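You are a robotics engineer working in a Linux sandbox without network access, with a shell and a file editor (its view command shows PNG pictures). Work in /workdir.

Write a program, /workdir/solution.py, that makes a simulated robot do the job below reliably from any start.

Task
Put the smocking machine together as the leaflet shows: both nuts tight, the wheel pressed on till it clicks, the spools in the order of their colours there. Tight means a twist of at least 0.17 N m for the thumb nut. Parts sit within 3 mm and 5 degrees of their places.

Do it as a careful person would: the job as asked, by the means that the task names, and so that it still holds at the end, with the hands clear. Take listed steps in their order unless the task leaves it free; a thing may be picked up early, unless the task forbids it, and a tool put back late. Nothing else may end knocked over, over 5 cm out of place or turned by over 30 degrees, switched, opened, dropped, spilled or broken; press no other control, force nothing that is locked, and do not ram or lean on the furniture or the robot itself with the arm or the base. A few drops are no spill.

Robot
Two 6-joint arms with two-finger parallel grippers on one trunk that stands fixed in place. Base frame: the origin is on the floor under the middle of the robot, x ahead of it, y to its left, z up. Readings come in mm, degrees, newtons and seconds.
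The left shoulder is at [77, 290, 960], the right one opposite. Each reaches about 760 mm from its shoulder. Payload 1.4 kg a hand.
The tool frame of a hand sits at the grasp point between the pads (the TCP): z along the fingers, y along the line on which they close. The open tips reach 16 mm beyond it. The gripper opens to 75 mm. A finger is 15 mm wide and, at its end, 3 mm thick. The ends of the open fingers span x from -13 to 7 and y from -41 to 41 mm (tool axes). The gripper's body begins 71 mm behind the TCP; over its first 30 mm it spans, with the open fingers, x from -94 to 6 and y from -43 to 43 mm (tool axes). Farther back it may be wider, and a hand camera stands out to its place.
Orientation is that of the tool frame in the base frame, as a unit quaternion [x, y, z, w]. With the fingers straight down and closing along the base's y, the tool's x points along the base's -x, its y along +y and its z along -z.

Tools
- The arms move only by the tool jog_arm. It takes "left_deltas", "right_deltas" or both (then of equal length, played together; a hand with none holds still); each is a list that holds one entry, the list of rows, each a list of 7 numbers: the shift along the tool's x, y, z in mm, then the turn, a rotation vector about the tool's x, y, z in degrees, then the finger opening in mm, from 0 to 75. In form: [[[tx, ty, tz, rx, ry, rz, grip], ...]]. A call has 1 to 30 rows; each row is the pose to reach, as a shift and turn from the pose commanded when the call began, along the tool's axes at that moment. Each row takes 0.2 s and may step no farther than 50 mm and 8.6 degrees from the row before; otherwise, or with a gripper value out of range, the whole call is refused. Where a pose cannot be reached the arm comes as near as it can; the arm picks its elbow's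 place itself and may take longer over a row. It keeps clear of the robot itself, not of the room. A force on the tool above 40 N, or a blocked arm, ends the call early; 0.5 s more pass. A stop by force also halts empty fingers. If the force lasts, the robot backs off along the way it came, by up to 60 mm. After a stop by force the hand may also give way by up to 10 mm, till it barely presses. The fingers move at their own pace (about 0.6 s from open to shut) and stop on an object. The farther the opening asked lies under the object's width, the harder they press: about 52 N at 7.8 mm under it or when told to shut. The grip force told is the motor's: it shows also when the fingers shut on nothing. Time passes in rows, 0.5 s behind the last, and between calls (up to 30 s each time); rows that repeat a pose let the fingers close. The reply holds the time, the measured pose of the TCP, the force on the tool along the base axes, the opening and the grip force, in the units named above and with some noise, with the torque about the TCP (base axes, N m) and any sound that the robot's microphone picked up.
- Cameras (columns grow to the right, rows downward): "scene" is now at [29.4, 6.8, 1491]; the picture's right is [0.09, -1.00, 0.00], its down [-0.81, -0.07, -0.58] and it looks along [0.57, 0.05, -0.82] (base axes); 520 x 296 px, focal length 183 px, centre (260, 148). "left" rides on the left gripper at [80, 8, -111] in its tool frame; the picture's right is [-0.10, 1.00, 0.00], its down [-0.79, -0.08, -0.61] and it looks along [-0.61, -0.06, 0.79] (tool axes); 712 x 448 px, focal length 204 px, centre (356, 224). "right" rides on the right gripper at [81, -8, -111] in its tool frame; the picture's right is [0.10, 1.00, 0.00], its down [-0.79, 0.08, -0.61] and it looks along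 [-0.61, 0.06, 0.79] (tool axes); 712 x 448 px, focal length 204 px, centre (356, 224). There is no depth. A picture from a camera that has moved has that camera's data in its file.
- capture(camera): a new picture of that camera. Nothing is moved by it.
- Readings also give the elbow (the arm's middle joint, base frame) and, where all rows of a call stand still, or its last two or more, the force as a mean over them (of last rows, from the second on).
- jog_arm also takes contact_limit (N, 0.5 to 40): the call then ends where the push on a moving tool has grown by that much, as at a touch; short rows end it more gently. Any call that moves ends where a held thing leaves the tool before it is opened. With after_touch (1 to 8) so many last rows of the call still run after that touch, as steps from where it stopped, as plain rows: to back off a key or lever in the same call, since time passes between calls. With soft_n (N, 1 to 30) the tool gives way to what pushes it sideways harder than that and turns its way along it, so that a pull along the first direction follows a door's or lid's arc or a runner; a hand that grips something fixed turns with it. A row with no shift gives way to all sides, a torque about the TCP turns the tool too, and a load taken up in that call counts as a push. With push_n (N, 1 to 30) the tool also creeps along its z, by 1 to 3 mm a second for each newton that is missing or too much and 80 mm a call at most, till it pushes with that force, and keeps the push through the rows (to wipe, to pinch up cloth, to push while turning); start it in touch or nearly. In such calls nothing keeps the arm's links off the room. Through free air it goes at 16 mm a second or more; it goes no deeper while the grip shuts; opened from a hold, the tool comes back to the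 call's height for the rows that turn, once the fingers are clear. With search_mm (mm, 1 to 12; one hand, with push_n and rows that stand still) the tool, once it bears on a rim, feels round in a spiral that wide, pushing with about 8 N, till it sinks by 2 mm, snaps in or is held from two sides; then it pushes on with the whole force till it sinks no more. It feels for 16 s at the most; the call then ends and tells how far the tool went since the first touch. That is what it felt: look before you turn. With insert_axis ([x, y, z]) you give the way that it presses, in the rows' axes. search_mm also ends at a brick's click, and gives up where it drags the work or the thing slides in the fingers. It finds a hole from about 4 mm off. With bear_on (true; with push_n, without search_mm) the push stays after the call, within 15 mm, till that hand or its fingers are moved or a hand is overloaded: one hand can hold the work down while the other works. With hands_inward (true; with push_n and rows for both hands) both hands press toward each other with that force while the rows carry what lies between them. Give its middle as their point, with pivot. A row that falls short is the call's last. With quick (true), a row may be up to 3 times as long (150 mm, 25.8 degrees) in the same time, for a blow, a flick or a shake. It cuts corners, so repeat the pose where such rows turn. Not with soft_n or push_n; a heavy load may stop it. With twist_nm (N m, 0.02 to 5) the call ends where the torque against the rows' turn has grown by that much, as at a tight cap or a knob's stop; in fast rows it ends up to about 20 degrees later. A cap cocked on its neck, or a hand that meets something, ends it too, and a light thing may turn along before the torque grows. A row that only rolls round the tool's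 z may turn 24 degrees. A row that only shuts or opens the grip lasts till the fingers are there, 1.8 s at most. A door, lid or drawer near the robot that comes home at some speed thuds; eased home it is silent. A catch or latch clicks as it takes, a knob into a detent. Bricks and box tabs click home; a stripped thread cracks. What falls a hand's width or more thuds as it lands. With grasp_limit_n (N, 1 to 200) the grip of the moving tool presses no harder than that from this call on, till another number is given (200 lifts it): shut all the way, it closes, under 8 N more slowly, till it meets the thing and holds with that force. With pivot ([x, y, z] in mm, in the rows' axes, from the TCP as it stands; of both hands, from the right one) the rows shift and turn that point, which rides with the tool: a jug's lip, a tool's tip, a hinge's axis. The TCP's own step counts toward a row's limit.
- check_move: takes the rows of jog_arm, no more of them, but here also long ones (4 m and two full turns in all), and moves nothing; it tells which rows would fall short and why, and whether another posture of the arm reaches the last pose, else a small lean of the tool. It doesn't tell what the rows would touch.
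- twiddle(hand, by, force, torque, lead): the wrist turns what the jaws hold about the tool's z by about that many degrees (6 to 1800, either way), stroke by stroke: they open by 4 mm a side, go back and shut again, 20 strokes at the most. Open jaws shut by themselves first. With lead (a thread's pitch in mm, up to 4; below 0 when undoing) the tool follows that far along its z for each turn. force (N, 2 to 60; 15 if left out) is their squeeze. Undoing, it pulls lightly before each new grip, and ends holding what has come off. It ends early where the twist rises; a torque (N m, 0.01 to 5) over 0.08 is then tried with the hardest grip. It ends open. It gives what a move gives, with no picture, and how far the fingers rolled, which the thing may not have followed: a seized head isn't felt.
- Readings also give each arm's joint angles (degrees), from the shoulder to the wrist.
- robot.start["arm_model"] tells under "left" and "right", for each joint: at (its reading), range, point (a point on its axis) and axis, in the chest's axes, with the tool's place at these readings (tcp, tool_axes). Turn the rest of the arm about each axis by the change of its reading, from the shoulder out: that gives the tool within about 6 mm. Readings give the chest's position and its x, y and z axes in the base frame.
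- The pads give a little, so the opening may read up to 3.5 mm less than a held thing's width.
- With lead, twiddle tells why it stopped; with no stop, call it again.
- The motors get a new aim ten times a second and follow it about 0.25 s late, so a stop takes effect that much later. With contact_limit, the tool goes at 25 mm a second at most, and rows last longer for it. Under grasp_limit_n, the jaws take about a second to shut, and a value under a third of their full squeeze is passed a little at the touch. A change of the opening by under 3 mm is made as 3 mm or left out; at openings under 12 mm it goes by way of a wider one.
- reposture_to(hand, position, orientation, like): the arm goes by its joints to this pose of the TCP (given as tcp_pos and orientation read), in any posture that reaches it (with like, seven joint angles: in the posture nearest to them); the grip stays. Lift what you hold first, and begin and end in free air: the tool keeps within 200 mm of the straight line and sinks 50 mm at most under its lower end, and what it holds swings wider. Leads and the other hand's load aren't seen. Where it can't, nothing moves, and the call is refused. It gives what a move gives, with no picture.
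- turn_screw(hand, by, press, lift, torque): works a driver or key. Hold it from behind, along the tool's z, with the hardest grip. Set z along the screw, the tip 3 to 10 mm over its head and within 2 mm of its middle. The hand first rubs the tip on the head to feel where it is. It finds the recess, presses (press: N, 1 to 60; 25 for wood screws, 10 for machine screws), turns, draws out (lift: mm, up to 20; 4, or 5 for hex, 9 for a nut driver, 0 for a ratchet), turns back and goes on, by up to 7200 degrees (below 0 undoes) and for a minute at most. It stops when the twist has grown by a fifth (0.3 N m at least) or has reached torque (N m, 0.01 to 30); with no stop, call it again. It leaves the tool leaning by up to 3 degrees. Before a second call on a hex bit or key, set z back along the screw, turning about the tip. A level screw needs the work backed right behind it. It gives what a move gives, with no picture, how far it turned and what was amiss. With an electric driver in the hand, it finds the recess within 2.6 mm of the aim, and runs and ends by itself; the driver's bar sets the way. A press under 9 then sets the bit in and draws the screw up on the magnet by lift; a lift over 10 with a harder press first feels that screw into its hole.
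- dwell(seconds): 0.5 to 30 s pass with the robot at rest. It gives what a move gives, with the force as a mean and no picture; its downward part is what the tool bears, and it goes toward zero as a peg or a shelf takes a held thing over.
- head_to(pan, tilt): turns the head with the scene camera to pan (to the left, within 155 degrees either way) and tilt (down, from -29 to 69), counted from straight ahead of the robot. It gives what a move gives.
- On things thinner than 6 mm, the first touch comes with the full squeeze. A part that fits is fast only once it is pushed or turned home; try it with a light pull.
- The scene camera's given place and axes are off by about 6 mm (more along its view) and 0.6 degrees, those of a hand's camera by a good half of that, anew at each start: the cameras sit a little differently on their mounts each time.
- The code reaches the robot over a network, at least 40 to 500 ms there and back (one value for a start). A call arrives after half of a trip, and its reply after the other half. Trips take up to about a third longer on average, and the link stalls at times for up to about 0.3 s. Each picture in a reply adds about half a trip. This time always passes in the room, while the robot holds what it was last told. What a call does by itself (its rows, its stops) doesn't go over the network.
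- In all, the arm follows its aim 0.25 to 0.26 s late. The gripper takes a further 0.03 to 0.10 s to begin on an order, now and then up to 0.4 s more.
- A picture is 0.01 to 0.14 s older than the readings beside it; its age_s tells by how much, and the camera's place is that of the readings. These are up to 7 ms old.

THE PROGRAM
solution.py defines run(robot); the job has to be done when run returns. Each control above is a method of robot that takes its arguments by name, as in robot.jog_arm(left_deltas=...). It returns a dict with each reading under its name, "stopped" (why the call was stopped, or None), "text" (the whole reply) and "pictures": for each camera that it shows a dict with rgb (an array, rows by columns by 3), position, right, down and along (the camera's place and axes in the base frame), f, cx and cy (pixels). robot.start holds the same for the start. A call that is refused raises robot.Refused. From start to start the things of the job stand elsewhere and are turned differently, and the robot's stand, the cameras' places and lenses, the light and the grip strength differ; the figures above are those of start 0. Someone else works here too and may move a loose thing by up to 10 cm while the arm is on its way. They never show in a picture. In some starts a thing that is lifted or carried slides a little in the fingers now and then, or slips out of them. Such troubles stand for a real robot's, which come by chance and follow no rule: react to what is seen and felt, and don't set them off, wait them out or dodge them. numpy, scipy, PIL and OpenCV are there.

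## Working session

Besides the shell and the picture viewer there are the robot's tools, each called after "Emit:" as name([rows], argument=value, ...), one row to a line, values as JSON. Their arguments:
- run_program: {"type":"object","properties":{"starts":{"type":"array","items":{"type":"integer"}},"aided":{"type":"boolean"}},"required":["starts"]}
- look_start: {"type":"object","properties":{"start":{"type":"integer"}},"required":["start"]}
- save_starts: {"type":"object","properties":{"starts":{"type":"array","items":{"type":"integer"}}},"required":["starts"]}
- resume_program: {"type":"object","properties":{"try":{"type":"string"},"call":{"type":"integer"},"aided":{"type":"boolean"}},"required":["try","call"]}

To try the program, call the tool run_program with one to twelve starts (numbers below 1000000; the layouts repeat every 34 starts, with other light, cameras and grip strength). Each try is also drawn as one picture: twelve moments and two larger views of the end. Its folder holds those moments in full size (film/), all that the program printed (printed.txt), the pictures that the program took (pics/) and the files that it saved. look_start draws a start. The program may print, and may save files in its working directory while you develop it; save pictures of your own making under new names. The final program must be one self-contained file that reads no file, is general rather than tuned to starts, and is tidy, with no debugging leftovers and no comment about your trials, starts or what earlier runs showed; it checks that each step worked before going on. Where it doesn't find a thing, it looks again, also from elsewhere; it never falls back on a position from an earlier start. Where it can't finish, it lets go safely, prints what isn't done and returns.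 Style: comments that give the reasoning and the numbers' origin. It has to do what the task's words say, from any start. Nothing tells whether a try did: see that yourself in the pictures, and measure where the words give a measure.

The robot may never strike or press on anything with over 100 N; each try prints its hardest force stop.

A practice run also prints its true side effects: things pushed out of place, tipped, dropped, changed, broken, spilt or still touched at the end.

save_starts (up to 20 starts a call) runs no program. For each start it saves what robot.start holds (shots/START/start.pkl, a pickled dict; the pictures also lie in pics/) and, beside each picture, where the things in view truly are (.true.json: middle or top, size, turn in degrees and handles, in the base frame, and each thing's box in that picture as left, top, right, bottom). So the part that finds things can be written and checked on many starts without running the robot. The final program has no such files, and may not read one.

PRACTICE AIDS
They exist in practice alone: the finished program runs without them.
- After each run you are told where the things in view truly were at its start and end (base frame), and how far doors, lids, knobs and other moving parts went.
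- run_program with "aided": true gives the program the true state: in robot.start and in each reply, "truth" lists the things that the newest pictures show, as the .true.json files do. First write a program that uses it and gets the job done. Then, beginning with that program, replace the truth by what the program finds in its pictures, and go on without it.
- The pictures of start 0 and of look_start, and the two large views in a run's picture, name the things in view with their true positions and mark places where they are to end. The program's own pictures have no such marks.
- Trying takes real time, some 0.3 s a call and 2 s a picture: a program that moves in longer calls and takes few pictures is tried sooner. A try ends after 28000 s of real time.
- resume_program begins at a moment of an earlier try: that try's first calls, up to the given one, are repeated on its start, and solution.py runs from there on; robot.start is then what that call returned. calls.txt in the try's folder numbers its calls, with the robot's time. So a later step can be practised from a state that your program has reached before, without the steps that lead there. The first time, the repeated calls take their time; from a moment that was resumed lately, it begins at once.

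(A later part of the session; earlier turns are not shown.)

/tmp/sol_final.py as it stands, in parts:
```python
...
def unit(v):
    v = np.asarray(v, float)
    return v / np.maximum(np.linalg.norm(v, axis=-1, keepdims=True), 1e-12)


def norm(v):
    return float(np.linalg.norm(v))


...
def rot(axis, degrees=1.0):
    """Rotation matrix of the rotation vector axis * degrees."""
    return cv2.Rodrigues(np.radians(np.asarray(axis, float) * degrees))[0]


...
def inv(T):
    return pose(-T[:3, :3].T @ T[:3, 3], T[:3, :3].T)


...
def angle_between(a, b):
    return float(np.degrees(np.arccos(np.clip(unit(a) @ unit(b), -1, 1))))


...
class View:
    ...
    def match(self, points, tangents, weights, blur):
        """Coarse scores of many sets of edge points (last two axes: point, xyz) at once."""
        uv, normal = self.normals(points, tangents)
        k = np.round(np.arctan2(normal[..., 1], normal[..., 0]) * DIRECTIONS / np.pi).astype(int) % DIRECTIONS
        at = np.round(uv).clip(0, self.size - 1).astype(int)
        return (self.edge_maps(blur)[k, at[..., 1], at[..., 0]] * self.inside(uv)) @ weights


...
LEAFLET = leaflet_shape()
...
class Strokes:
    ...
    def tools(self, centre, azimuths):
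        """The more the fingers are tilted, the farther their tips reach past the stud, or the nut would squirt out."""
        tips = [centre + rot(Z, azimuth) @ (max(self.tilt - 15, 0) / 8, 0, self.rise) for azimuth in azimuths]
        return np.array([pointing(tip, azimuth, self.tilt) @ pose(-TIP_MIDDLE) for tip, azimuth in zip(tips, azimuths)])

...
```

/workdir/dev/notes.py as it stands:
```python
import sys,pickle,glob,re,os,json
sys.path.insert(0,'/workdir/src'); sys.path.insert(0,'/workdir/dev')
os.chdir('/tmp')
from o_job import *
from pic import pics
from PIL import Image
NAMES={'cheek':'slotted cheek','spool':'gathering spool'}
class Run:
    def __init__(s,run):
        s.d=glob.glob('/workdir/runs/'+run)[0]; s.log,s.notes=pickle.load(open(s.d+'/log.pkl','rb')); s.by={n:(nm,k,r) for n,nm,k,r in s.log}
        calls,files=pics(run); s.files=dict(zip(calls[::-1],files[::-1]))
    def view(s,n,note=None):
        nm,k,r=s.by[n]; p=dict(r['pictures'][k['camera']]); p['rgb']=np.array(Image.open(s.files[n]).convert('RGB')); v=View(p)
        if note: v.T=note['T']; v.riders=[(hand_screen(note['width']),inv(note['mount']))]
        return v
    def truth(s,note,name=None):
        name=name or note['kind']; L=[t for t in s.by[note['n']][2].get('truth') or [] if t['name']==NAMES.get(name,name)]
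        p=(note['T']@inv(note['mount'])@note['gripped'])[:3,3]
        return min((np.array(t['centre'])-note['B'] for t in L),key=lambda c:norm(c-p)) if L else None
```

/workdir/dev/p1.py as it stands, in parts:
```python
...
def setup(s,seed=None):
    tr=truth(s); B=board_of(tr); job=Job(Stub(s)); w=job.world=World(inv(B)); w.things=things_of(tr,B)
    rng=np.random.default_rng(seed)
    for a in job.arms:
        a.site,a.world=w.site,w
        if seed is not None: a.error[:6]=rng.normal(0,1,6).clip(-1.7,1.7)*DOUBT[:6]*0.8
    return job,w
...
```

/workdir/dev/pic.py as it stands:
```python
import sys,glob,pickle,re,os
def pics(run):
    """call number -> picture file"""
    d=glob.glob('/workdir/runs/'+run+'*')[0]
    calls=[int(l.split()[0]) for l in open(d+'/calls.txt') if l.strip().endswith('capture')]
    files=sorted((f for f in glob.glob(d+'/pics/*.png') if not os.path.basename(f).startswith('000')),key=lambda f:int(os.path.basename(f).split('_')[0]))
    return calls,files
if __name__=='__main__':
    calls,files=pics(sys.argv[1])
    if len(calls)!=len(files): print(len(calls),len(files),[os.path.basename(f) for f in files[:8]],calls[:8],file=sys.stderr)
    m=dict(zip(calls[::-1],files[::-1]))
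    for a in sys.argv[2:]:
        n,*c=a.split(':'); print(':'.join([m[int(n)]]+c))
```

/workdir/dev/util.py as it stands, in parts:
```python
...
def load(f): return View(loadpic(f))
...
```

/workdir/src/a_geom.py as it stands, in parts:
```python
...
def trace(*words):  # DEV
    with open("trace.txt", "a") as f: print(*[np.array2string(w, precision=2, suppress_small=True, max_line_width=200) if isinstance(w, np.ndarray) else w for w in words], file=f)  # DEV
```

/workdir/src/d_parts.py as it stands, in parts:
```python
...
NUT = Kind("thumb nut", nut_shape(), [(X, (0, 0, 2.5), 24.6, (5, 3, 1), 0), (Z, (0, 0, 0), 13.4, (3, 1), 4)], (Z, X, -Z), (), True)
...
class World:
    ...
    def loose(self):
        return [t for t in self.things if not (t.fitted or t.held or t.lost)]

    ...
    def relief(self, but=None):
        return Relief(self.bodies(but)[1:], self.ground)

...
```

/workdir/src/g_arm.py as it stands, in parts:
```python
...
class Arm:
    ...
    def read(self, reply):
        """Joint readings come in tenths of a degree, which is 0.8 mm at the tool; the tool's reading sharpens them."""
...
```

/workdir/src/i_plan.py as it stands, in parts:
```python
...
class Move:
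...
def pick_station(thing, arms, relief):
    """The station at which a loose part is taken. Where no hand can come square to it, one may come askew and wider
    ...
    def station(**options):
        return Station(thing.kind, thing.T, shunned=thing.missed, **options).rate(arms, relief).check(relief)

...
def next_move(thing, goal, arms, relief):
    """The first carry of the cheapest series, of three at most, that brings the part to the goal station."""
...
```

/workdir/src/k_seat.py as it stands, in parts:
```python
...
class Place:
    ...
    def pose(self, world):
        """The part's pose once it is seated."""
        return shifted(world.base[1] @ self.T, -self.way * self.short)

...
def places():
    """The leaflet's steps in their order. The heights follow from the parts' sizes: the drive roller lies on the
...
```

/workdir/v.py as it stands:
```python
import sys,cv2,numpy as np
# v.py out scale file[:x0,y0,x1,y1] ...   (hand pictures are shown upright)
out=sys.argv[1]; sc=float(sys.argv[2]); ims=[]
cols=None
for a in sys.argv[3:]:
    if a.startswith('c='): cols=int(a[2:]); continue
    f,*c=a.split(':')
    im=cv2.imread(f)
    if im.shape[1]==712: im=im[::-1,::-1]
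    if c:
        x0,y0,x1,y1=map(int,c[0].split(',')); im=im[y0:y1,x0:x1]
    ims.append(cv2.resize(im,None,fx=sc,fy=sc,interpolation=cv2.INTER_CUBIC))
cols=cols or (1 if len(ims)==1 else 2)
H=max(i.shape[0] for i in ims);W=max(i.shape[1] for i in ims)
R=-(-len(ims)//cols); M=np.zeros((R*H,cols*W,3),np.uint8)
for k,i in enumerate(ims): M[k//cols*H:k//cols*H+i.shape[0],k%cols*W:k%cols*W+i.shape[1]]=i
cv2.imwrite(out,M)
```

View /tmp/a.png

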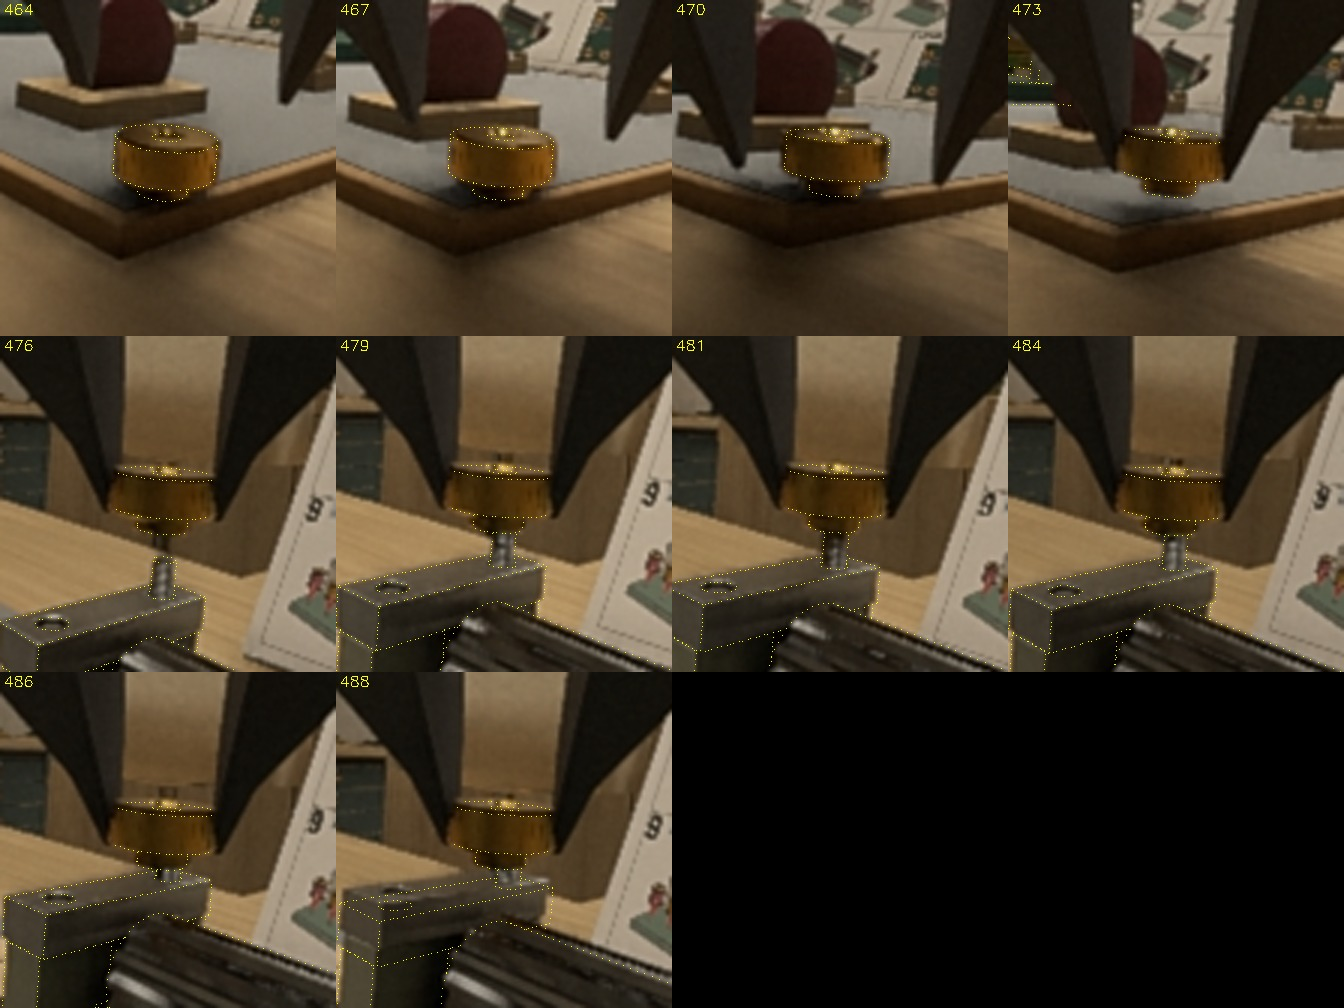

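```bash
cd /workdir; export OMP_NUM_THREADS=1; cat > dev/n3.py <<'EOF'
from notes import *
for d in sorted(sum((glob.glob('/workdir/runs/'+a) for a in sys.argv[1:]),[])):
    try: log,notes=pickle.load(open(d+'/log.pkl','rb'))
    except Exception: continue
    N={n['n']:n for n in notes}; L=open(d+'/trace.txt').read().split('\n'); last=None
    for l in L:
        m=re.match(r'  hold .*#(\d+)( T\((.*)\))?',l)
        if m: last=int(m[1]); T=m[3]
        m=re.match(r'  rim 8.7 \[(.*?)\] (\S+) \[(.*?)\] \[(.*?)\]',l)
        if m and last in N:
            n=N[last]; p=(n['T']@inv(n['mount'])@n['gripped'])[:3,3]; ray=unit(p-n['T'][:3,3]); v=np.array(m[4].split(),float); left=float(m[2]); v[2]=left-6.6
            r=v-ray*(v@ray); e=np.array(T.split(),float) if T else np.zeros(3)
            print(d[-8:],last,'PASS' if left<7.7 else '    ','left %.1f aside %s  along %.1f across %.1f  steep %.0f  Terr along %.1f across %.1f'%(left,v[:2].round(1),v@ray,norm(r),angle_between(ray,-Z),e@ray,norm(e-ray*(e@ray))))
EOF
cd dev; python n3.py '033_*'
```

```text
start205 277 PASS left 6.6 aside [0.4 0. ]  along 0.3 across 0.3  steep 48  Terr along -0.5 across 0.8
start205 473 PASS left 6.3 aside [0.2 1.2]  along 1.1 across 0.4  steep 88  Terr along 0.5 across 0.4
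start206 348 PASS left 6.4 aside [0.8 0.1]  along 0.8 across 0.2  steep 66  Terr along -0.3 across 0.1
start206 481      left 8.4 aside [1.1 2.2]  along 2.0 across 2.3  steep 82  Terr along -3.7 across 0.8
start206 486 PASS left 4.1 aside [-4.1 -1.3]  along -3.4 across 3.6  steep 80  Terr along -4.1 across 1.1
start207 312      left 8.1 aside [ 0.5 -0.1]  along -0.6 across 1.5  steep 53  Terr along -0.3 across 1.0
start207 316      left 9.3 aside [-0.8 -0.2]  along -2.3 across 1.6  steep 53  Terr along -0.8 across 0.7
start207 320 PASS left 6.3 aside [ 0.9 -0. ]  along 0.9 across 0.5  steep 53  Terr along -0.4 across 0.1
start207 434 PASS left 6.1 aside [ 0.1 -0.2]  along 0.4 across 0.4  steep 61  Terr along -0.0 across 0.6
start216 340 PASS left 6.2 aside [ 0.3 -0. ]  along 0.4 across 0.2  steep 52  Terr along -0.1 across 0.4
start217 336 PASS left 6.2 aside [ 0.7 -0.1]  along 0.8 across 0.2  steep 49  Terr along -0.3 across 0.2
start217 456 PASS left 6.2 aside [-0.2  0.5]  along -0.1 across 0.7  steep 53  Terr along -0.0 across 0.4
start219 365 PASS left 6.5 aside [0.  0.1]  along 0.1 across 0.1  steep 52  Terr along 0.3 across 0.4
start221 290 PASS left 6.4 aside [ 0.1 -0.1]  along 0.1 across 0.2  steep 47  Terr along -0.1 across 0.1
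start222 377 PASS left 5.9 aside [-0.1 -0. ]  along 0.4 across 0.6  steep 46  Terr along -0.6 across 0.5
start222 490 PASS left 5.5 aside [-0.1 -1.4]  along -1.2 across 1.3  steep 86  Terr along 0.1 across 1.3
start225 446 PASS left 6.8 aside [-0.5 -0.9]  along -0.7 across 0.8  steep 62  Terr along -0.2 across 0.4
start225 631 PASS left 6.2 aside [-0.  -0.6]  along -0.5 across 0.5  steep 81  Terr along 0.2 across 0.6
start236 455 PASS left 6.2 aside [1.  0.2]  along 1.1 across 0.2  steep 67  Terr along -0.6 across 0.4
start236 583 PASS left 6.5 aside [-0.1 -0.6]  along -0.5 across 0.4  steep 87  Terr along -0.5 across 0.9
```

```bash
cd /workdir; grep -n "=====\|TROUBLE\|AGAIN\|DONE\|!!\|weak\|found\|hanging" runs/033_start216/trace.txt | awk '/DONE left top strap/{p=1} p' | cut -c1-170 | head -24; echo; grep -n "=====\|TROUBLE\|AGAIN\|DONE\|!!\|weak\|found\|hanging" runs/033_start221/trace.txt | awk '/DONE hand wheel/{p=1} p' | cut -c1-170 | head -12
```

```text
434:DONE left top strap 321 759.1
435:===== thumb nut [-112.   -130.04  755.73] right 0.3 to [ 41.41 -85.29 835.46] call 321
568:!! call 405 None stopped in row 9 (right hand): the torque grew by the amount asked; the commanded pose is now the measured one
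575:!! call 409 None stopped in row 5 (right hand): the torque grew by the amount asked; the commanded pose is now the measured one
588:DONE right thumb nut 422 1115.8
589:===== thumb nut [ 128.17 -258.91  755.85] right 2.2 to [ 41.82  84.94 835.46] call 422
615:!! call 441 None stopped in row 11 (right hand): the held thing left the tool; the commanded pose is now the measured one
616:AGAIN left thumb nut stopped in row 11 (right hand): the held thing left the tool; the commanded pose is now the measured one 441
617:TROUBLE left thumb nut stopped in row 11 (right hand): the held thing left the tool; the commanded pose is now the measured one 441 1152.8
643:found thumb nut [ 172.62 -163.47  746.85] [-0.01 -0.   -1.  ] False 93 0.74 0.96
644:===== spool [ 71.65 157.25 764.2 ] left 0.4 to [-160.    30.   764.1] call 458
672:TROUBLE left thumb nut no grasp brings the thumb nut to its place 481 1274.6
692:TROUBLE left thumb nut no grasp brings the thumb nut to its place 490 1298.7
712:TROUBLE left thumb nut no grasp brings the thumb nut to its place 500 1345.7
732:TROUBLE left thumb nut no grasp brings the thumb nut to its place 510 1392.3
752:===== hand wheel [-123.54 -319.66  772.84] right 2.4 to [  25.45 -109.78  786.97] call 520
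796:!! call 555 snap None
820:===== retake top roller [ 25.34  -4.16 812.97] right 0.9 call 576
857:DONE hand wheel 603 1623.1
859:===== spool [-35.11 141.21 764.14] left 0.1 to [-46.95  79.88 779.99] call 603
906:DONE spool 1 from the left 634 1691.3
908:===== spool [-19.   371.11 764.09] left 0.2 to [-46.95  39.88 779.99] call 634
942:DONE spool 2 from the left 657 1739.7
944:===== spool [-158.28   29.97  764.04] right 0.0 to [-46.95  -0.12 779.99] call 657

803:DONE hand wheel 553 1453.3
805:===== spool [ 35.18 163.97 763.98] left 0.0 to [-46.97  80.08 779.97] call 553
809:TROUBLE spool 1 from the left the spool is not where it was 556 1468.8
844:found spool [  8.25 167.13 760.75] [1.   0.   0.02] False 127 0.76 0.94
846:===== spool [  8.25 167.13 760.75] left 17.5 to [-150.   -60.   760.9] call 579
869:===== spool [-153.24  -56.94  760.82] right 6.3 to [-46.81  79.84 779.95] call 596
873:TROUBLE spool 1 from the left the spool is not where it was 599 1594.9
884:===== retake top roller [ 24.93  -3.13 812.95] left 0.0 call 609
934:found spool [-143.7  -119.62  760.63] [1.   0.   0.01] False 121 0.69 0.98
936:===== spool [-143.7  -119.62  760.63] right 5.8 to [-47.12  80.2  779.94] call 644
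976:DONE spool 1 from the left 671 1791.2
978:===== spool [ 43.16 371.05 764.04] left 0.0 to [-47.24  40.2  779.94] call 671
```

```bash
cd /workdir; export OMP_NUM_THREADS=1; sed -n 589,617p runs/033_start216/trace.txt | grep -v "^look\|  base" | cut -c1-170; python - <<'EOF'
import pickle
log,notes=pickle.load(open('/workdir/runs/033_start216/log.pkl','rb'))
for n,nm,k,r in log:
    if 434<n<446 and r.get('truth'):
        print(n,nm,[round(x) for x in r['right_tcp_pos']],r['right_gripper_width'],r.get('heard'),[(t['centre'],t['yaw'],t['tilt']) for t in r['truth'] if t['name']=='thumb nut'])
log,notes=pickle.load(open('/workdir/runs/033_start221/log.pkl','rb'))
last=None
for n,nm,k,r in log:
    if r.get('truth') and n>250:
        s=[(t['centre'],t['yaw'],t['tilt']) for t in r['truth'] if t['name']=='top strap' and t['centre'][1]>30]
        if s and (not last or max(abs(a-b) for a,b in zip(s[0][0],last[0][0]))>2): print(n,nm,[k for k in k if 'delt' in k],s); last=s
EOF
ls runs/033_start216; grep -h "left the tool" runs/03[0-3]_*/trace.txt | grep '!!' | wc -l
```

```text
===== thumb nut [ 128.17 -258.91  755.85] right 2.2 to [ 41.82  84.94 835.46] call 422
  flip 0.71 0.36
sight thumb nut 0.71 127 [ 0.07 -0.03  0.07 -0.1   0.18 -0.37] #424 T(-0.2 -0.1 0.1)
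  miss [ 1.79 -1.91  2.75]
  miss [ 2.09 -0.15  1.41]
sight thumb nut 0.73 134 [-0.08 -0.04  0.09 -0.12  0.22 -0.04] #427 T(-0.2 -0.0 -0.0)
  miss [1.05 0.03 2.31]
  miss [ 3.76 -0.1   2.79]
  miss [-1.95  0.13 -1.85]
  miss [ 1.61 -1.54  1.61]
  miss [ 1.48 -0.96  1.44]
  miss [-2.93  0.44 -2.38]
  miss [-2.44 -0.44 -2.26]
  miss [ 5.01 -1.    4.33]
  miss [-0.58  0.84 -0.63]
sight thumb nut 0.72 133 [ 0.28  0.38  0.07 -0.13  0.07  0.01] #437 T(-0.4 -0.4 -0.1)
  width 23.4 24.6 [-1.54 -0.03 -0.51]
  hold 0.69 99 alt 0.82 118 [-0.7 -0.3 -1.   1.6 -2.8  0. ] SLID [-0.7 -0.3 -1.   1.6 -2.8  0. ] 23.4 [ 2.6 -0.9 -2.8] #440 T(-0.5 -0.0 0.6)
!! call 441 None stopped in row 11 (right hand): the held thing left the tool; the commanded pose is now the measured one
AGAIN left thumb nut stopped in row 11 (right hand): the held thing left the tool; the commanded pose is now the measured one 441
TROUBLE left thumb nut stopped in row 11 (right hand): the held thing left the tool; the commanded pose is now the measured one 441 1152.8
435 jog_arm [638, -312, 779] 44.8 None [([552.0, -135.0, 836.0], -9.0, 0), ([638.0, -309.0, 756.0], 57.0, 0)]
436 jog_arm [633, -311, 775] 44.8 None [([552.0, -135.0, 836.0], -9.0, 0), ([638.0, -309.0, 756.0], 57.0, 0)]
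calls.txt
dbg_0054.jpg
dbg_0056.jpg
dbg_0059.jpg
dbg_0062.jpg
dbg_0064.jpg
dbg_0066.jpg
dbg_0068.jpg
dbg_0070.jpg
dbg_0075.jpg
dbg_0077.jpg
dbg_0080.jpg
dbg_0083.jpg
dbg_0085.jpg
dbg_0087.jpg
dbg_0089.jpg
dbg_0091.jpg
dbg_0097.jpg
dbg_0099.jpg
dbg_0101.jpg
dbg_0104.jpg
dbg_0106.jpg
dbg_0109.jpg
dbg_0111.jpg
dbg_0113.jpg
dbg_0115.jpg
dbg_0117.jpg
dbg_0118.jpg
dbg_0124.jpg
dbg_0126.jpg
dbg_0130.jpg
dbg_0133.jpg
dbg_0136.jpg
dbg_0140.jpg
dbg_0143.jpg
dbg_0145.jpg
dbg_0148.jpg
dbg_0151.jpg
dbg_0153.jpg
dbg_0155.jpg
dbg_0157.jpg
dbg_0159.jpg
dbg_0161.jpg
dbg_0163.jpg
dbg_0165.jpg
dbg_0171.jpg
dbg_0173.jpg
dbg_0178.jpg
dbg_0181.jpg
dbg_0184.jpg
dbg_0186.jpg
dbg_0188.jpg
dbg_0190.jpg
dbg_0192.jpg
dbg_0198.jpg
dbg_0200.jpg
dbg_0206.jpg
dbg_0209.jpg
dbg_0214.jpg
dbg_0217.jpg
dbg_0219.jpg
dbg_0221.jpg
dbg_0222.jpg
dbg_0233.jpg
dbg_0236.jpg
dbg_0243.jpg
dbg_0246.jpg
dbg_0248.jpg
dbg_0251.jpg
dbg_0253.jpg
dbg_0255.jpg
dbg_0257.jpg
dbg_0259.jpg
dbg_0265.jpg
dbg_0267.jpg
dbg_0273.jpg
dbg_0276.jpg
dbg_0280.jpg
dbg_0284.jpg
dbg_0287.jpg
dbg_0289.jpg
dbg_0294.jpg
dbg_0297.jpg
dbg_0301.jpg
dbg_0303.jpg
dbg_0305.jpg
dbg_0307.jpg
dbg_0309.jpg
dbg_0311.jpg
dbg_0324.jpg
dbg_0326.jpg
dbg_0331.jpg
dbg_0334.jpg
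dbg_0336.jpg
dbg_0338.jpg
dbg_0340.jpg
dbg_0342.jpg
dbg_0424.jpg
dbg_0427.jpg
dbg_0437.jpg
dbg_0440.jpg
dbg_0461.jpg
dbg_0465.jpg
dbg_0471.jpg
dbg_0474.jpg
dbg_0477.jpg
dbg_0481.jpg
dbg_0523.jpg
dbg_0525.jpg
dbg_0530.jpg
dbg_0533.jpg
dbg_0535.jpg
dbg_0537.jpg
dbg_0539.jpg
dbg_0541.jpg
dbg_0558.jpg
dbg_0560.jpg
dbg_0562.jpg
dbg_0578.jpg
dbg_0580.jpg
dbg_0583.jpg
dbg_0585.jpg
dbg_0587.jpg
dbg_0589.jpg
dbg_0606.jpg
dbg_0608.jpg
dbg_0615.jpg
dbg_0618.jpg
dbg_0621.jpg
dbg_0623.jpg
dbg_0625.jpg
dbg_0627.jpg
dbg_0629.jpg
dbg_0631.jpg
dbg_0636.jpg
dbg_0638.jpg
dbg_0640.jpg
dbg_0643.jpg
dbg_0646.jpg
dbg_0648.jpg
dbg_0650.jpg
dbg_0652.jpg
dbg_0654.jpg
dbg_0660.jpg
dbg_0662.jpg
dbg_0665.jpg
dbg_0668.jpg
dbg_0670.jpg
dbg_0672.jpg
dbg_0674.jpg
dbg_0676.jpg
dbg_0678.jpg
dbg_0685.jpg
dbg_0698.jpg
dbg_0700.jpg
dbg_0709.jpg
dbg_0711.jpg
dbg_0713.jpg
dbg_0715.jpg
dbg_0738.jpg
dbg_0757.jpg
dbg_0759.jpg
dbg_0765.jpg
dbg_0768.jpg
dbg_0771.jpg
dbg_0773.jpg
dbg_0775.jpg
dbg_0777.jpg
dbg_0782.jpg
dbg_0784.jpg
dbg_0788.jpg
dbg_0791.jpg
dbg_0794.jpg
dbg_0796.jpg
dbg_0798.jpg
dbg_0800.jpg
dbg_0815.jpg
dbg_0817.jpg
dbg_0827.jpg
dbg_0829.jpg
dbg_0831.jpg
dbg_0833.jpg
dbg_0835.jpg
dbg_0837.jpg
dbg_0839.jpg
film
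film.png
log.pkl
pics
printed.txt
solution.py
trace.txt
11Traceback (most recent call last):
  File "<stdin>", line 5, in <module>
KeyError: 'right_tcp_pos'
```

```bash
cd /workdir; export OMP_NUM_THREADS=1; python - <<'EOF'
import pickle
log,notes=pickle.load(open('/workdir/runs/033_start216/log.pkl','rb'))
for n,nm,k,r in log:
    if 437<n<444 and r.get('truth') and 'right_tcp_pos' in r:
        print(n,nm,[round(x) for x in r['right_tcp_pos']],r['right_gripper_width'],r.get('heard'),[(t['centre'],t['yaw'],t['tilt']) for t in r['truth'] if t['name']=='thumb nut' and t['centre'][2]!=836])
for run,n0 in (('221',250),('216',320)):
  log,notes=pickle.load(open('/workdir/runs/033_start%s/log.pkl'%run,'rb'))
  last=None
  for n,nm,k,r in log:
    if r.get('truth') and n>n0:
        s=[(t['centre'],t['yaw'],t['tilt']) for t in r['truth'] if t['name']=='top strap' and t['centre'][1]>-30]
        if s and (not last or max(abs(a-b) for a,b in zip(s[0][0],last[0][0]))>2): print(run,n,nm,[k for k in k if 'delt' in k],s); last=s
EOF
grep -H "left the tool" runs/03[0-3]_*/trace.txt | grep '^[^ ]*!!' | cut -c1-70; python v.py /tmp/a.png 1 runs/033_start216/dbg_04{24,27,37,40}.jpg c=4
```

```text
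438 jog_arm [636, -310, 778] 23.4 None [([640.0, -308.0, 758.0], 58.0, 1)]
439 jog_arm [636, -311, 783] 23.4 None [([639.0, -308.0, 763.0], 58.0, 1)]
441 jog_arm [634, -208, 851] 0.0 None [([682.0, -213.0, 747.0], -145.0, 180)]
442 jog_arm [634, -208, 851] 0.0 None [([682.0, -213.0, 747.0], -145.0, 180)]
443 jog_arm [328, -401, 951] 0.0 None [([682.0, -213.0, 747.0], -145.0, 180)]
221 251 jog_arm ['left_deltas'] [([527.0, 403.0, 754.0], 57.0, 0)]
221 252 jog_arm ['left_deltas'] [([526.0, 403.0, 758.0], 57.0, 0)]
221 254 jog_arm ['left_deltas'] [([436.0, 136.0, 852.0], 90.0, 0)]
221 256 jog_arm ['left_deltas'] [([435.0, 135.0, 844.0], 90.0, 0)]
221 258 jog_arm ['left_deltas'] [([434.0, 135.0, 834.0], 90.0, 0)]
221 262 jog_arm ['left_deltas'] [([434.0, 135.0, 825.0], 90.0, 0)]
221 513 jog_arm ['left_deltas'] [([436.0, 128.0, 832.0], 128.0, 65)]
216 321 capture [] [([536.0, 36.0, 824.0], 90.0, 180)]
216 568 jog_arm ['left_deltas'] [([606.0, 18.0, 764.0], 178.0, 92)]
runs/030_start123/trace.txt:!! call 371 None stopped in row 8 (right h
runs/031_start136/trace.txt:!! call 598 None stopped in row 14 (right 
runs/031_start136/trace.txt:!! call 643 None stopped in row 18 (right 
runs/031_start138/trace.txt:!! call 512 None stopped in row 13 (right 
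runs/031_start138/trace.txt:!! call 554 None stopped in row 12 (right 
runs/031_start138/trace.txt:!! call 577 None stopped in row 13 (right 
runs/031_start138/trace.txt:!! call 605 None stopped in row 15 (right 
runs/031_start157/trace.txt:!! call 568 None stopped in row 21 (right 
runs/031_start157/trace.txt:!! call 579 None stopped in row 22 (right 
runs/033_start216/trace.txt:!! call 441 None stopped in row 11 (right 
runs/033_start225/trace.txt:!! call 299 None stopped in row 12 (left h
```

View /tmp/a.png

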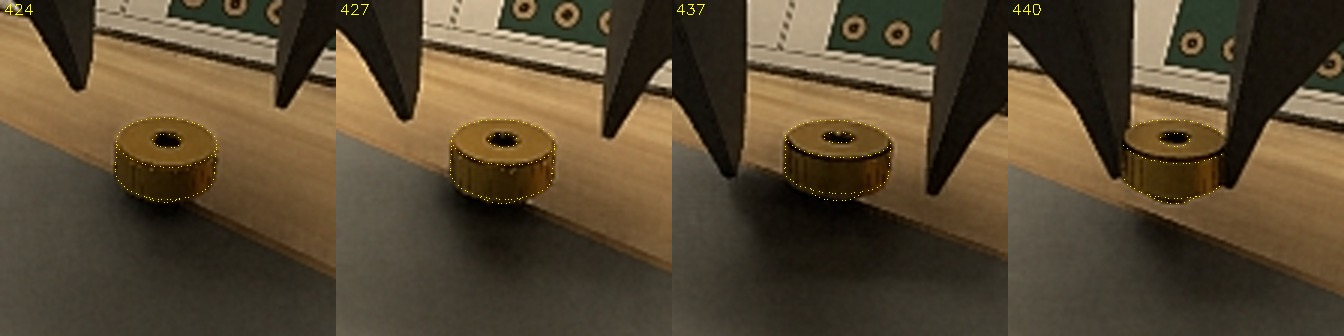

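```bash
cd /workdir; export OMP_NUM_THREADS=1; sed -n 700,803p runs/033_start221/trace.txt | grep -v "^look\|  base\|  miss\|  hold" | cut -c1-190 | tail -42; sed -n 796,822p runs/033_start216/trace.txt | grep -v "^look\|  base\|  miss\|  hold" | cut -c1-190; cat src/h_leaflet.py | head -30; grep -h "^leaflet" runs/033_*/trace.txt | cut -c1-120
```

```text
sight hand wheel 0.87 131 [-0.12 -0.44  0.01  0.12 -0.   -0.32] #472 T(-0.4 -0.3 -0.1)
sight hand wheel 0.86 133 [ 0.1  -0.07  0.02  0.08 -0.    0.19] #474 T(-0.5 -0.3 -0.1)
sight hand wheel 0.87 166 [ 0.   -0.01  0.02  0.17 -0.    0.02] #478 T(-0.5 -0.3 -0.1)
  width 42.9 44.0 [-1.42  0.39  0.92]
  rim 10 [0. 0. 0.] 2.0 [-3.5 -1.3 -1.3] [-0.33  0.    0.06]
  seat 1.9 [ 0.4 -0.9 -2.1]
backing 1.4369441904088431 [ 0.12 -0.7  -0.71] [-0.6   0.52 -0.61]
  press 3 [-3.92 -0.87 -0.38] [-2.63  0.95 -0.53] [-5.87 -3.04 -1.6 ] [ 0.48  0.02  0.08  0.   -0.04  0.  ] 
  press 7 [-0.1  -2.05 -1.93] [-1.78  2.25 -0.4 ] [-6.38 -3.51 -0.25] [ 0.31  0.08  0.25  0.06  0.05 -0.02] 
  press 11 [-3.03 -5.75 -2.48] [-0.22  5.94 -1.74] [-6.23 -4.16  0.39] [-0.19  0.95  0.27  0.08  0.06  0.11] 
  press 15 [-0.74 -8.24 -3.38] [-4.74  8.03 -1.98] [-7.18 -4.92  1.1 ] [-0.15  1.16  0.36  0.07  0.3   0.01] 
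  press 19 [ 3.08 -9.18 -3.65] [ 3.95 13.42 -3.05] [-11.56  -7.23   2.46] [-0.43  2.96  0.75  0.21  0.39  0.04] 
  press 23 [  1.34 -10.99  -3.74] [-3.62 14.2  -0.3 ] [-11.44  -6.82   2.29] [-0.95  3.65  0.63  0.47  0.46 -0.07] 
  press 27 [  0.7  -14.47  -4.53] [-7.78 18.9   0.79] [-11.8   -7.55   1.85] [-1.22  4.35  1.69  0.68  0.69 -0.03] 
!! call 502 snap None
  press 31 [  7.06 -16.69  -7.39] [-0.74 22.83 -0.56] [-12.32  -7.62   1.99] [-1.87  4.94  2.41  1.01  1.12 -0.34] snap
  roller off 3.1 0.0
  roller off 0.5 1.1
sits top roller 0.61 733 [ 0.53 -3.45 -0.81 -0.27  0.01 -0.36] [0.55 0.55 0.61] [ 24.63   0.02 812.98]
TRIM top roller [ 0.   -3.45  0.    0.    0.    0.  ] 521
===== retake top roller [ 24.63  -3.42 812.98] left 0.0 call 521
sight top roller 0.77 378 [-0.06  1.37  0.35  0.79 -0.   -0.06] #524 T(0.4 0.1 -0.3)
sight top roller 0.74 371 [-0.03  0.06 -0.11  0.17  0.   -0.03] #527 T(0.4 0.1 -0.2)
sight top roller 0.66 366 [-0.11  0.08 -0.08 -0.05  0.02 -0.13] #534 T(0.5 -0.0 -0.1)
  width 24.8 25.3 [-0.57  0.53 -0.26]
  roller off -2.0 0.0
  roller off -1.9 -0.7
  roller off 0.3 -1.4
sits top roller 0.60 799 [-1.12 -0.11  0.12  1.05  0.01  1.23] [0.6  0.59 0.59] [ 24.75  -0.17 812.97]
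sits hand wheel 0.69 429 [-0.58  1.45  0.02  1.06 -0.    0.96] [0.69 0.69 0.67] [  24.37 -109.87  786.97]
tipped -85.22356832602581 0.71 1427 [-0.4  -0.38  0.21 -0.53  0.12 -0.29] [-0.23  0.3   0.18]
DONE hand wheel 553 1453.3
!! call 555 snap None
  press 23 [  6.02 -17.71  -4.03] [-7.1  16.12 -1.96] [-9.14 -5.59 -1.91] [-1.72  5.55 -1.02  0.98  0.13  0.32] snap
  roller off 1.8 0.0
  roller off 1.9 0.7
  roller off 0.8 1.4
sits top roller 0.68 693 [-0.23 -4.48 -0.33 -0.33  0.01  0.23] [0.62 0.61 0.68] [ 25.34   0.32 812.97]
TRIM top roller [ 0.   -4.48  0.    0.    0.    0.  ] 576
===== retake top roller [ 25.34  -4.16 812.97] right 0.9 call 576
from g_arm import *
# ----------------------------------------------------------------------------
# The leaflet
# ----------------------------------------------------------------------------

LEAFLET = leaflet_shape()
DRAWN_THREADS = np.linspace((-63.7, 43.3), (-8.1, 25.5), 5)  # the spools in its drawing of the finished machine


def find_leaflet(view):
    """The leaflet's pose from a picture that shows all of it somewhere behind the board, or None."""
    poses = np.array([pose((x, y, TABLE), rot(Z, yaw)) for yaw in range(-36, 37, 3) for x in range(140, 380, 5) for y in range(-350, 300, 5)])
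    points, tangents = LEAFLET.rows[::6, :3], LEAFLET.rows[::6, 3:6]
    scores = np.concatenate([view.match(apply(T, points), tangents @ T[:, :3, :3].swapaxes(1, 2), LEAFLET.rows[::6, 6], 1.5)
                             for T in np.array_split(poses, 50)])
    fits = [fit_thing([view], LEAFLET, poses[k], poses[k], belief((10, 10, 2), (0.5, 0.5, 3)), spreads=(2, 1.4, 1, 0.8))
            for k in distinct(scores, poses[:, :3, 3], 12, 4)]
    fit = max(fits, key=lambda f: f.found)
    trace("leaflet", fit.T[:3, 3], rotvec(fit.T), "%.2f" % fit.share)  # DEV
    return fit.T if fit.share > 0.5 else None


def drawn_colours(view, T):
    """The threads' colours in the drawing on the leaflet at T, from the left and against its paper, or None if the
    view does not show them."""
    fit = fit_thing([view], LEAFLET, T, T, belief(2, 0.5), spreads=(2, 1.4, 1, 0.8))
    spread = np.mgrid[-2:2.1:0.5, -2:2.1:0.5].reshape(2, -1).T
    dabs = [apply(fit.T, on_leaflet(places)) for places in [spread * 3 + (-70, 70)] + list(spread + DRAWN_THREADS[:, None])]
    trace("drawing", "%.2f" % fit.share, gap(fit.T, T), sharpness(view, np.vstack(dabs)).min(), view.hidden(np.vstack(dabs), []).any())  # DEV
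    if fit.share < 0.45 or sharpness(view, np.vstack(dabs)).min() < 0.45 or view.hidden(np.vstack(dabs), []).any():
leaflet [224.15  25.26 741.31] [  0.01  -0.08 -14.55] 0.88
leaflet [211.85 -40.92 742.09] [-0.21 -0.25  3.57] 0.85
leaflet [232.43 -31.87 741.15] [-0.09 -0.1   8.47] 0.86
leaflet [190.41 -80.13 742.42] [-0.26 -0.07  5.69] 0.84
leaflet [ 209.66 -114.38  741.11] [-0.13 -0.17  9.66] 0.82
leaflet [203.09   2.86 742.71] [-0.23 -0.22  3.86] 0.88
leaflet [189.23 -16.18 741.77] [-0.11 -0.08  6.58] 0.82
leaflet [198.26   7.28 741.82] [ -0.08  -0.13 -11.97] 0.90
leaflet [192.28 -14.42 741.55] [-0.2  -0.03  0.88] 0.90
leaflet [199.55   0.12 741.31] [-0.22 -0.06  5.95] 0.85
leaflet [196.05   0.63 740.6 ] [-0.3  -0.11  0.85] 0.89
leaflet [215.56 -53.83 742.12] [-0.17 -0.27  7.41] 0.87
```

```bash
cd /workdir; export OMP_NUM_THREADS=1; grep -n -B1 -A16 "def on_leaflet\|def leaflet_shape" src/d_parts.py | head -50; sed -n 128,149p src/d_parts.py; grep -n "=====\|TROUBLE\|found thumb" runs/033_start219/trace.txt | sed -n 1,30p | grep -i "nut" | cut -c1-150; python v.py /tmp/a.png 2 runs/033_start219/pics/$(ls runs/033_start219/pics | grep scene.png | head -1)
```

```text
48-
49:def leaflet_shape():
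50-    """The leaflet on its easel. The origin is under the middle of its lower edge, at the table's height."""
51-    s = Shape(4.0)
52-    s.loop(on_leaflet([(-210, 0), (210, 0), (210, 300), (-210, 300)]))
53-    s.pitch = 1.5
54-    s.line(*on_leaflet([(-76, 33), (-6, 11.5)]))  # the base in the drawing of the finished machine
55-    s.line(*on_leaflet([(-6, 11.5), (15, 29.5)]))
56-    s.solids.append(Solid(np.vstack([on_leaflet([(-210, 300), (210, 300), (-210, 0), (210, 0)]), box_corners((0, -210, 0), (193, 210, 1))])))
57-    return s
58-
59-
60:def on_leaflet(places):
61-    """Points of the leaflet, given in mm to the right and up from the middle of its lower edge. It leans by 30 degrees."""
62-    return np.asarray(places, float) @ [-Y, rot(Y, 30) @ Z] + Z * 5.4
63-
64-
65-def cheek_shape():
66-    s, top, low = Shape(), CHEEK_HEIGHT - 0.2, CHEEK_SLOT - 0.2
67-    s.prism([(-24.8, 0), (24.8, 0), (24.8, top), (6.4, top), (6.4, low), (-6.4, low), (-6.4, top), (-24.8, top)], -5.9, 5.9)
68-    for x0, x1, z in ((-24.8, -6.4, top), (6.4, 24.8, top), (-24.8, 24.8, low)):
69-        s.box((x0, -5.9, 0), (x1, 5.9, z), edges=False)
70-    s.rod((STUD_X, 0, 0), Z, 2.9, top, STUD_TOP)
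71-    s.rod((-STUD_X, 0, 0), Z, 2.65, top, 74.7)
72-    return s
73-
74-
75-def roller_shape(drive):
76-    s = Shape(1.5)
    grips: closing axis, point between the pads, width, how far the tips may reach past that point (best first), cost;
    rests: the axes that point up when it lies still, the usual one first;
    flips: the axes about which half a turn leaves it the same, as any turn about z does for a round part;
    weight in N."""

    def __init__(self, name, shape, grips, rests, flips=(), round_part=False, weight=0.2):
        self.name, self.shape, self.round, self.weight = name, shape, round_part, weight
        self.rests = [swing(up, Z) for up in rests]
        self.flips = [np.eye(3)] + [rot(axis, 180) for axis in flips]
        spins = [rot(Z, a) for a in range(0, 360, 10)] if round_part else [np.eye(3)]
        self.alike = np.array([pose(R=flip @ spin) for flip in self.flips for spin in spins])
        self.corners, self.cloud = np.vstack([shape.corners() @ spin for spin in spins[:3]]), shape.cloud(3.0)
        grasps = []  # the tool's pose in the part's frame, coming from all round each closing axis
        for axis, point, width, depths, cost in grips:
            for y, angle, depth in itertools.product((axis, -axis), range(0, 360, 5), depths):
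                z = rot(axis, angle) @ np.roll(axis, 1)
                T = pose(point, np.c_[np.cross(y, z), y, z]) @ pose(Z * depth - TIP_MIDDLE)
                grasps.append((T, width, cost + 0.25 * abs(depths[0] - depth)))
        self.grasps, self.widths, self.costs = map(np.array, zip(*grasps))
        Kind.known[name] = self  # DEV

    known = {}  # DEV
25:found thumb nut [ -63.77 -144.89  755.76] [-0.01 -0.01  1.  ] False 81 0.77 0.88
34:found thumb nut [ 161.01 -230.1   746.81] [ 0. -0. -1.] False 65 0.65 0.81
41:found thumb nut [ 161.12 -230.11  746.74] [ 0. -0. -1.] False 76 0.70 0.84
488:===== thumb nut [ -63.77 -144.89  755.76] right 0.4 to [ 41.77 -85.44 835.43] call 349
684:TROUBLE left thumb nut no grasp brings the thumb nut to its place 487 1352.2
704:TROUBLE left thumb nut no grasp brings the thumb nut to its place 497 1381.6
724:TROUBLE left thumb nut no grasp brings the thumb nut to its place 507 1425.4
744:TROUBLE left thumb nut no grasp brings the thumb nut to its place 517 1468.9
764:TROUBLE left thumb nut no grasp brings the thumb nut to its place 527 1512.3
```

View /tmp/a.png

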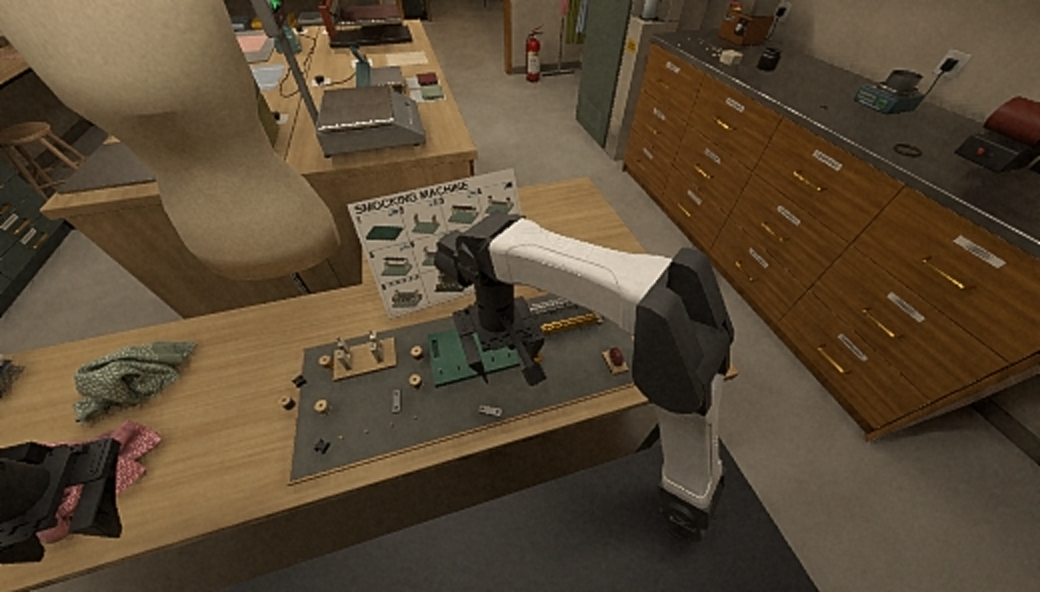

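```bash
cd /workdir; export OMP_NUM_THREADS=1; cat > dev/p5.py <<'EOF'
from p1 import *
def state(s,upto,leaf,seed=None):
    job,w=setup(s,seed); w.scenery=[(LEAFLET,pose((leaf[0],leaf[1],741),rot(Z,leaf[2])))]
    for p in job.places[:upto]:
        th=min([t for t in w.loose() if t.kind is p.kind],key=lambda t:norm(t.T[:3,3]-p.T[:3,3])); th.T=p.T; th.fitted=True; p.thing=th
    return job,w
def plan(job,w,place,th,say=True):
    out=[]
    for hop in range(5):
        goal=place.station(w); rel=w.relief(but=th); st=pick_station(th,job.arms,rel)
        if say:
            k=np.unravel_index(st.costs.argmin(),st.costs.shape); T=st.tools[k[1:]]
            print('  start',th.T[:3,3].round(),th.T[2,:3].round(1),np.isfinite(st.costs).sum((1,2)),'%.1f'%st.costs.min(),'z',T[:3,2].round(2),'y',T[:3,1].round(2),'tilts',sorted(set(np.degrees(np.arccos(-st.tools[np.isfinite(st.costs).any(0)][:,2,2])).round().astype(int).tolist())))
        try: m=next_move(th,goal,job.arms,rel)
        except Trouble as e: out.append('FAIL'); break
        out.append('%s%.0f'%(m.arm.name[0],m.cost)); th.T=m.left
        if m.end is goal: break
    return out
if __name__=='__main__':
  for s,leaf,T in ((15,(209.66,-114.38,9.66),None),(12,(190.4,-80.1,5.69),pose((172.6,-163.5,746.8),rot(X,180)))):
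    for seed in (None,1,2):
        job,w=state(s,9,leaf,seed); th=[t for t in w.loose() if t.kind is NUT][0]
        if T is not None: th.T=T
        print(s,seed,plan(job,w,job.places[9],th))
EOF
cd dev; time python p5.py
```

```text
  start [ 160. -230.  747.] [ 0.  0. -1.] [ 0 24] 19.2 z [ 0.57  0.02 -0.82] y [-0.03  1.   -0.  ] tilts [35, 40, 45]
  start [-160.   30.  761.] [ 0. -1.  0.] [2646 1880] 0.0 z [ 0.12 -0.12 -0.98] y [ 0.71  0.71 -0.  ] tilts [0, 5, 10, 11, 14, 15, 18, 20, 21, 22, 25, 27, 28, 30, 31, 32, 33, 35, 36, 38, 40, 41, 44, 45, 46, 48, 50, 51, 53, 55]
15 None ['r44', 'r10']
  start [ 160. -230.  747.] [ 0.  0. -1.] [ 0 24] 19.2 z [ 0.57  0.02 -0.82] y [-0.03  1.   -0.  ] tilts [35, 40, 45]
  start [-160.   30.  761.] [ 0. -1.  0.] [2718 1936] 0.0 z [ 0.12 -0.12 -0.98] y [ 0.71  0.71 -0.  ] tilts [0, 5, 10, 11, 14, 15, 18, 20, 21, 22, 25, 27, 28, 30, 31, 32, 33, 35, 36, 38, 40, 41, 44, 45, 46, 48, 50, 51, 53, 55]
15 1 ['r44', 'r10']
  start [ 160. -230.  747.] [ 0.  0. -1.] [ 0 24] 19.2 z [ 0.57  0.02 -0.82] y [-0.03  1.   -0.  ] tilts [35, 40, 45]
  start [-160.   30.  761.] [ 0. -1.  0.] [2718 1780] 0.0 z [ 0.12 -0.12 -0.98] y [ 0.71  0.71 -0.  ] tilts [0, 5, 10, 11, 14, 15, 18, 20, 21, 22, 25, 27, 28, 30, 31, 32, 33, 35, 36, 38, 40, 41, 44, 45, 46, 48, 50, 51, 53, 55]
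15 2 ['r44', 'r10']
  start [ 173. -164.  747.] [ 0.  0. -1.] [ 0 16] 21.6 z [ 0.6   0.22 -0.77] y [-0.34  0.94 -0.  ] tilts [35, 40, 45]
  start [-160.   30.  761.] [ 0. -1.  0.] [2682 1880] 0.0 z [ 0.12 -0.12 -0.98] y [ 0.71  0.71 -0.  ] tilts [0, 5, 10, 11, 14, 15, 18, 20, 21, 22, 25, 27, 28, 30, 31, 32, 33, 35, 36, 38, 40, 41, 44, 45, 46, 48, 50, 51, 53, 55]
12 None ['r45', 'r10']
  start [ 173. -164.  747.] [ 0.  0. -1.] [ 0 16] 21.6 z [ 0.6   0.22 -0.77] y [-0.34  0.94 -0.  ] tilts [35, 40, 45]
  start [-160.   30.  761.] [ 0. -1.  0.] [2754 1936] 0.0 z [ 0.12 -0.12 -0.98] y [ 0.71  0.71 -0.  ] tilts [0, 5, 10, 11, 14, 15, 18, 20, 21, 22, 25, 27, 28, 30, 31, 32, 33, 35, 36, 38, 40, 41, 44, 45, 46, 48, 50, 51, 53, 55]
12 1 ['r45', 'r10']
  start [ 173. -164.  747.] [ 0.  0. -1.] [ 0 16] 21.6 z [ 0.6   0.22 -0.77] y [-0.34  0.94 -0.  ] tilts [35, 40, 45]
  start [-160.   30.  761.] [ 0. -1.  0.] [2754 1780] 0.0 z [ 0.12 -0.12 -0.98] y [ 0.71  0.71 -0.  ] tilts [0, 5, 10, 11, 14, 15, 18, 20, 21, 22, 25, 27, 28, 30, 31, 32, 33, 35, 36, 38, 40, 41, 44, 45, 46, 48, 50, 51, 53, 55]
12 2 ['r45', 'r10']
real	1m55.859s
user	1m53.110s
sys	0m2.704s
```

```bash
cd /workdir; export OMP_NUM_THREADS=1; cat > dev/mv.py <<'EOF'
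# things that moved while not held: mv.py RUNGLOB
import pickle,glob,sys,numpy as np
for d in sorted(sum((glob.glob('/workdir/runs/'+a) for a in sys.argv[1:]),[])):
    log,notes=pickle.load(open(d+'/log.pkl','rb')); prev=[]; out=[]; last={}
    for n,nm,k,r in log:
        last.update(r)
        tr=r.get('truth')
        if not tr or 'left_tcp_pos' not in last: continue
        tcp=[np.array(last[a+'_tcp_pos']) for a in ('left','right')]; grip=[last[a+'_grip_force']>3 and last[a+'_gripper_width']>3 for a in ('left','right')]
        names=[t['name'] for t in tr]
        if nm=='jog_arm' and prev and [t['name'] for t in prev]==names:
            for a,b in zip(prev,tr):
                d1=np.linalg.norm(np.array(a['centre'])-b['centre']); dt=abs(a.get('tilt',0)-b.get('tilt',0))
                held=any(g and np.linalg.norm(p-b['centre'])<75 for g,p in zip(grip,tcp))
                if (d1>4.5 or dt>12) and not held:
                    out.append('  %d %s %s %s->%s tilt %s->%s dist %.0f open %s'%(n,'/'.join(x[0] for x in k if 'delt' in x),a['name'],np.array(a['centre']).astype(int),np.array(b['centre']).astype(int),a['tilt'],b['tilt'],min(np.linalg.norm(p-a['centre']) for p in tcp),[v[0][-1][-1] for x,v in k.items() if 'delt' in x]))
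        prev=tr
    print(d[-12:]); print('\n'.join(out[:14]))
EOF
python dev/mv.py '033_*' | cut -c1-140
```

```text
033_start205

033_start206
  489 r thumb nut [597  82 841]->[594  74 834] tilt 0->37 dist 16 open [36.8]
  675 r drive roller [585  -9 787]->[586  -4 787] tilt 90->90 dist 117 open [0.0]
  675 r thumb nut [594  73 834]->[620  43 772] tilt 35->180 dist 200 open [0.0]
  718 l gathering spool [558 129 764]->[553 128 764] tilt 0->0 dist 129 open [75.0]
033_start207
  275 r thumb nut [ 447 -247  756]->[ 502 -315  756] tilt 0->0 dist 37 open [44.6]
  560 r top strap [535  34 824]->[535  40 825] tilt 0->5 dist 205 open [0.0]
  560 r drive roller [535 -61 787]->[535 -54 787] tilt 90->90 dist 107 open [0.0]
  560 r thumb nut [552  34 836]->[552  41 836] tilt 0->5 dist 208 open [0.0]
  603 l gathering spool [528 101 764]->[520 108 764] tilt 0->0 dist 112 open [75.0]
  603 l thumb nut [552  35 836]->[552  30 836] tilt 0->4 dist 52 open [75.0]
033_start214

033_start216
  441 r thumb nut [ 639 -308  763]->[ 682 -213  747] tilt 1->180 dist 133 open [0.0]
  568 l top strap [535  36 824]->[606  18 764] tilt 180->92 dist 79 open [75.0]
033_start217
  53 l gathering spool [399 223 764]->[356 300 764] tilt 0->0 dist 140 open [32.0]
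033_start219

033_start221
  513 l top strap [435 134 824]->[436 128 832] tilt 0->65 dist 62 open [75.0]
  513 l gathering spool [445 214 764]->[418 217 760] tilt 0->90 dist 155 open [75.0]
  598 r gathering spool [257  -8 760]->[266 -70 760] tilt 90->90 dist 39 open [43.0]
033_start222
  611 r top strap [485 -15 824]->[485  -9 825] tilt 0->5 dist 206 open [0.0]
  611 r drive roller [ 485 -111  787]->[ 485 -103  787] tilt 90->90 dist 108 open [0.0]
  611 r thumb nut [502 -15 836]->[501  -9 836] tilt 0->5 dist 208 open [0.0]
  617 r thumb nut [501  -9 836]->[501 -14 836] tilt 4->1 dist 210 open [0.0]
  650 l slotted cheek [485 -15 795]->[487 -19 796] tilt 0->4 dist 61 open [75.0]
  650 l bearing block [485 -15 800]->[487 -20 800] tilt 1->1 dist 56 open [75.0]
  650 l top strap [485 -15 824]->[487 -21 825] tilt 0->4 dist 38 open [75.0]
  650 l thumb nut [501 -15 836]->[503 -23 836] tilt 0->4 dist 46 open [75.0]
033_start225
  299 l top strap [391 160 780]->[408 179 756] tilt 84->90 dist 38 open [0.0]
  567 r top strap [ 584 -230  825]->[ 584 -235  824] tilt 4->0 dist 31 open [36.0]
  567 r thumb nut [ 601 -230  836]->[ 601 -235  836] tilt 4->0 dist 18 open [36.0]
  784 r/l top strap [586 -64 824]->[586 -59 825] tilt 180->175 dist 38 open [0.0, 0.0]
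  784 r/l thumb nut [602 -63 836]->[602 -57 836] tilt 0->5 dist 55 open [0.0, 0.0]
  790 r thumb nut [602 -59 836]->[602 -64 836] tilt 4->0 dist 69 open [0.0]
033_start230

033_start236
  285 r top roller [585   1 818]->[585   1 813] tilt 90->90 dist 20 open [38.9]
  719 r drive roller [586 -11 787]->[587  -5 787] tilt 90->90 dist 105 open [0.0]
```

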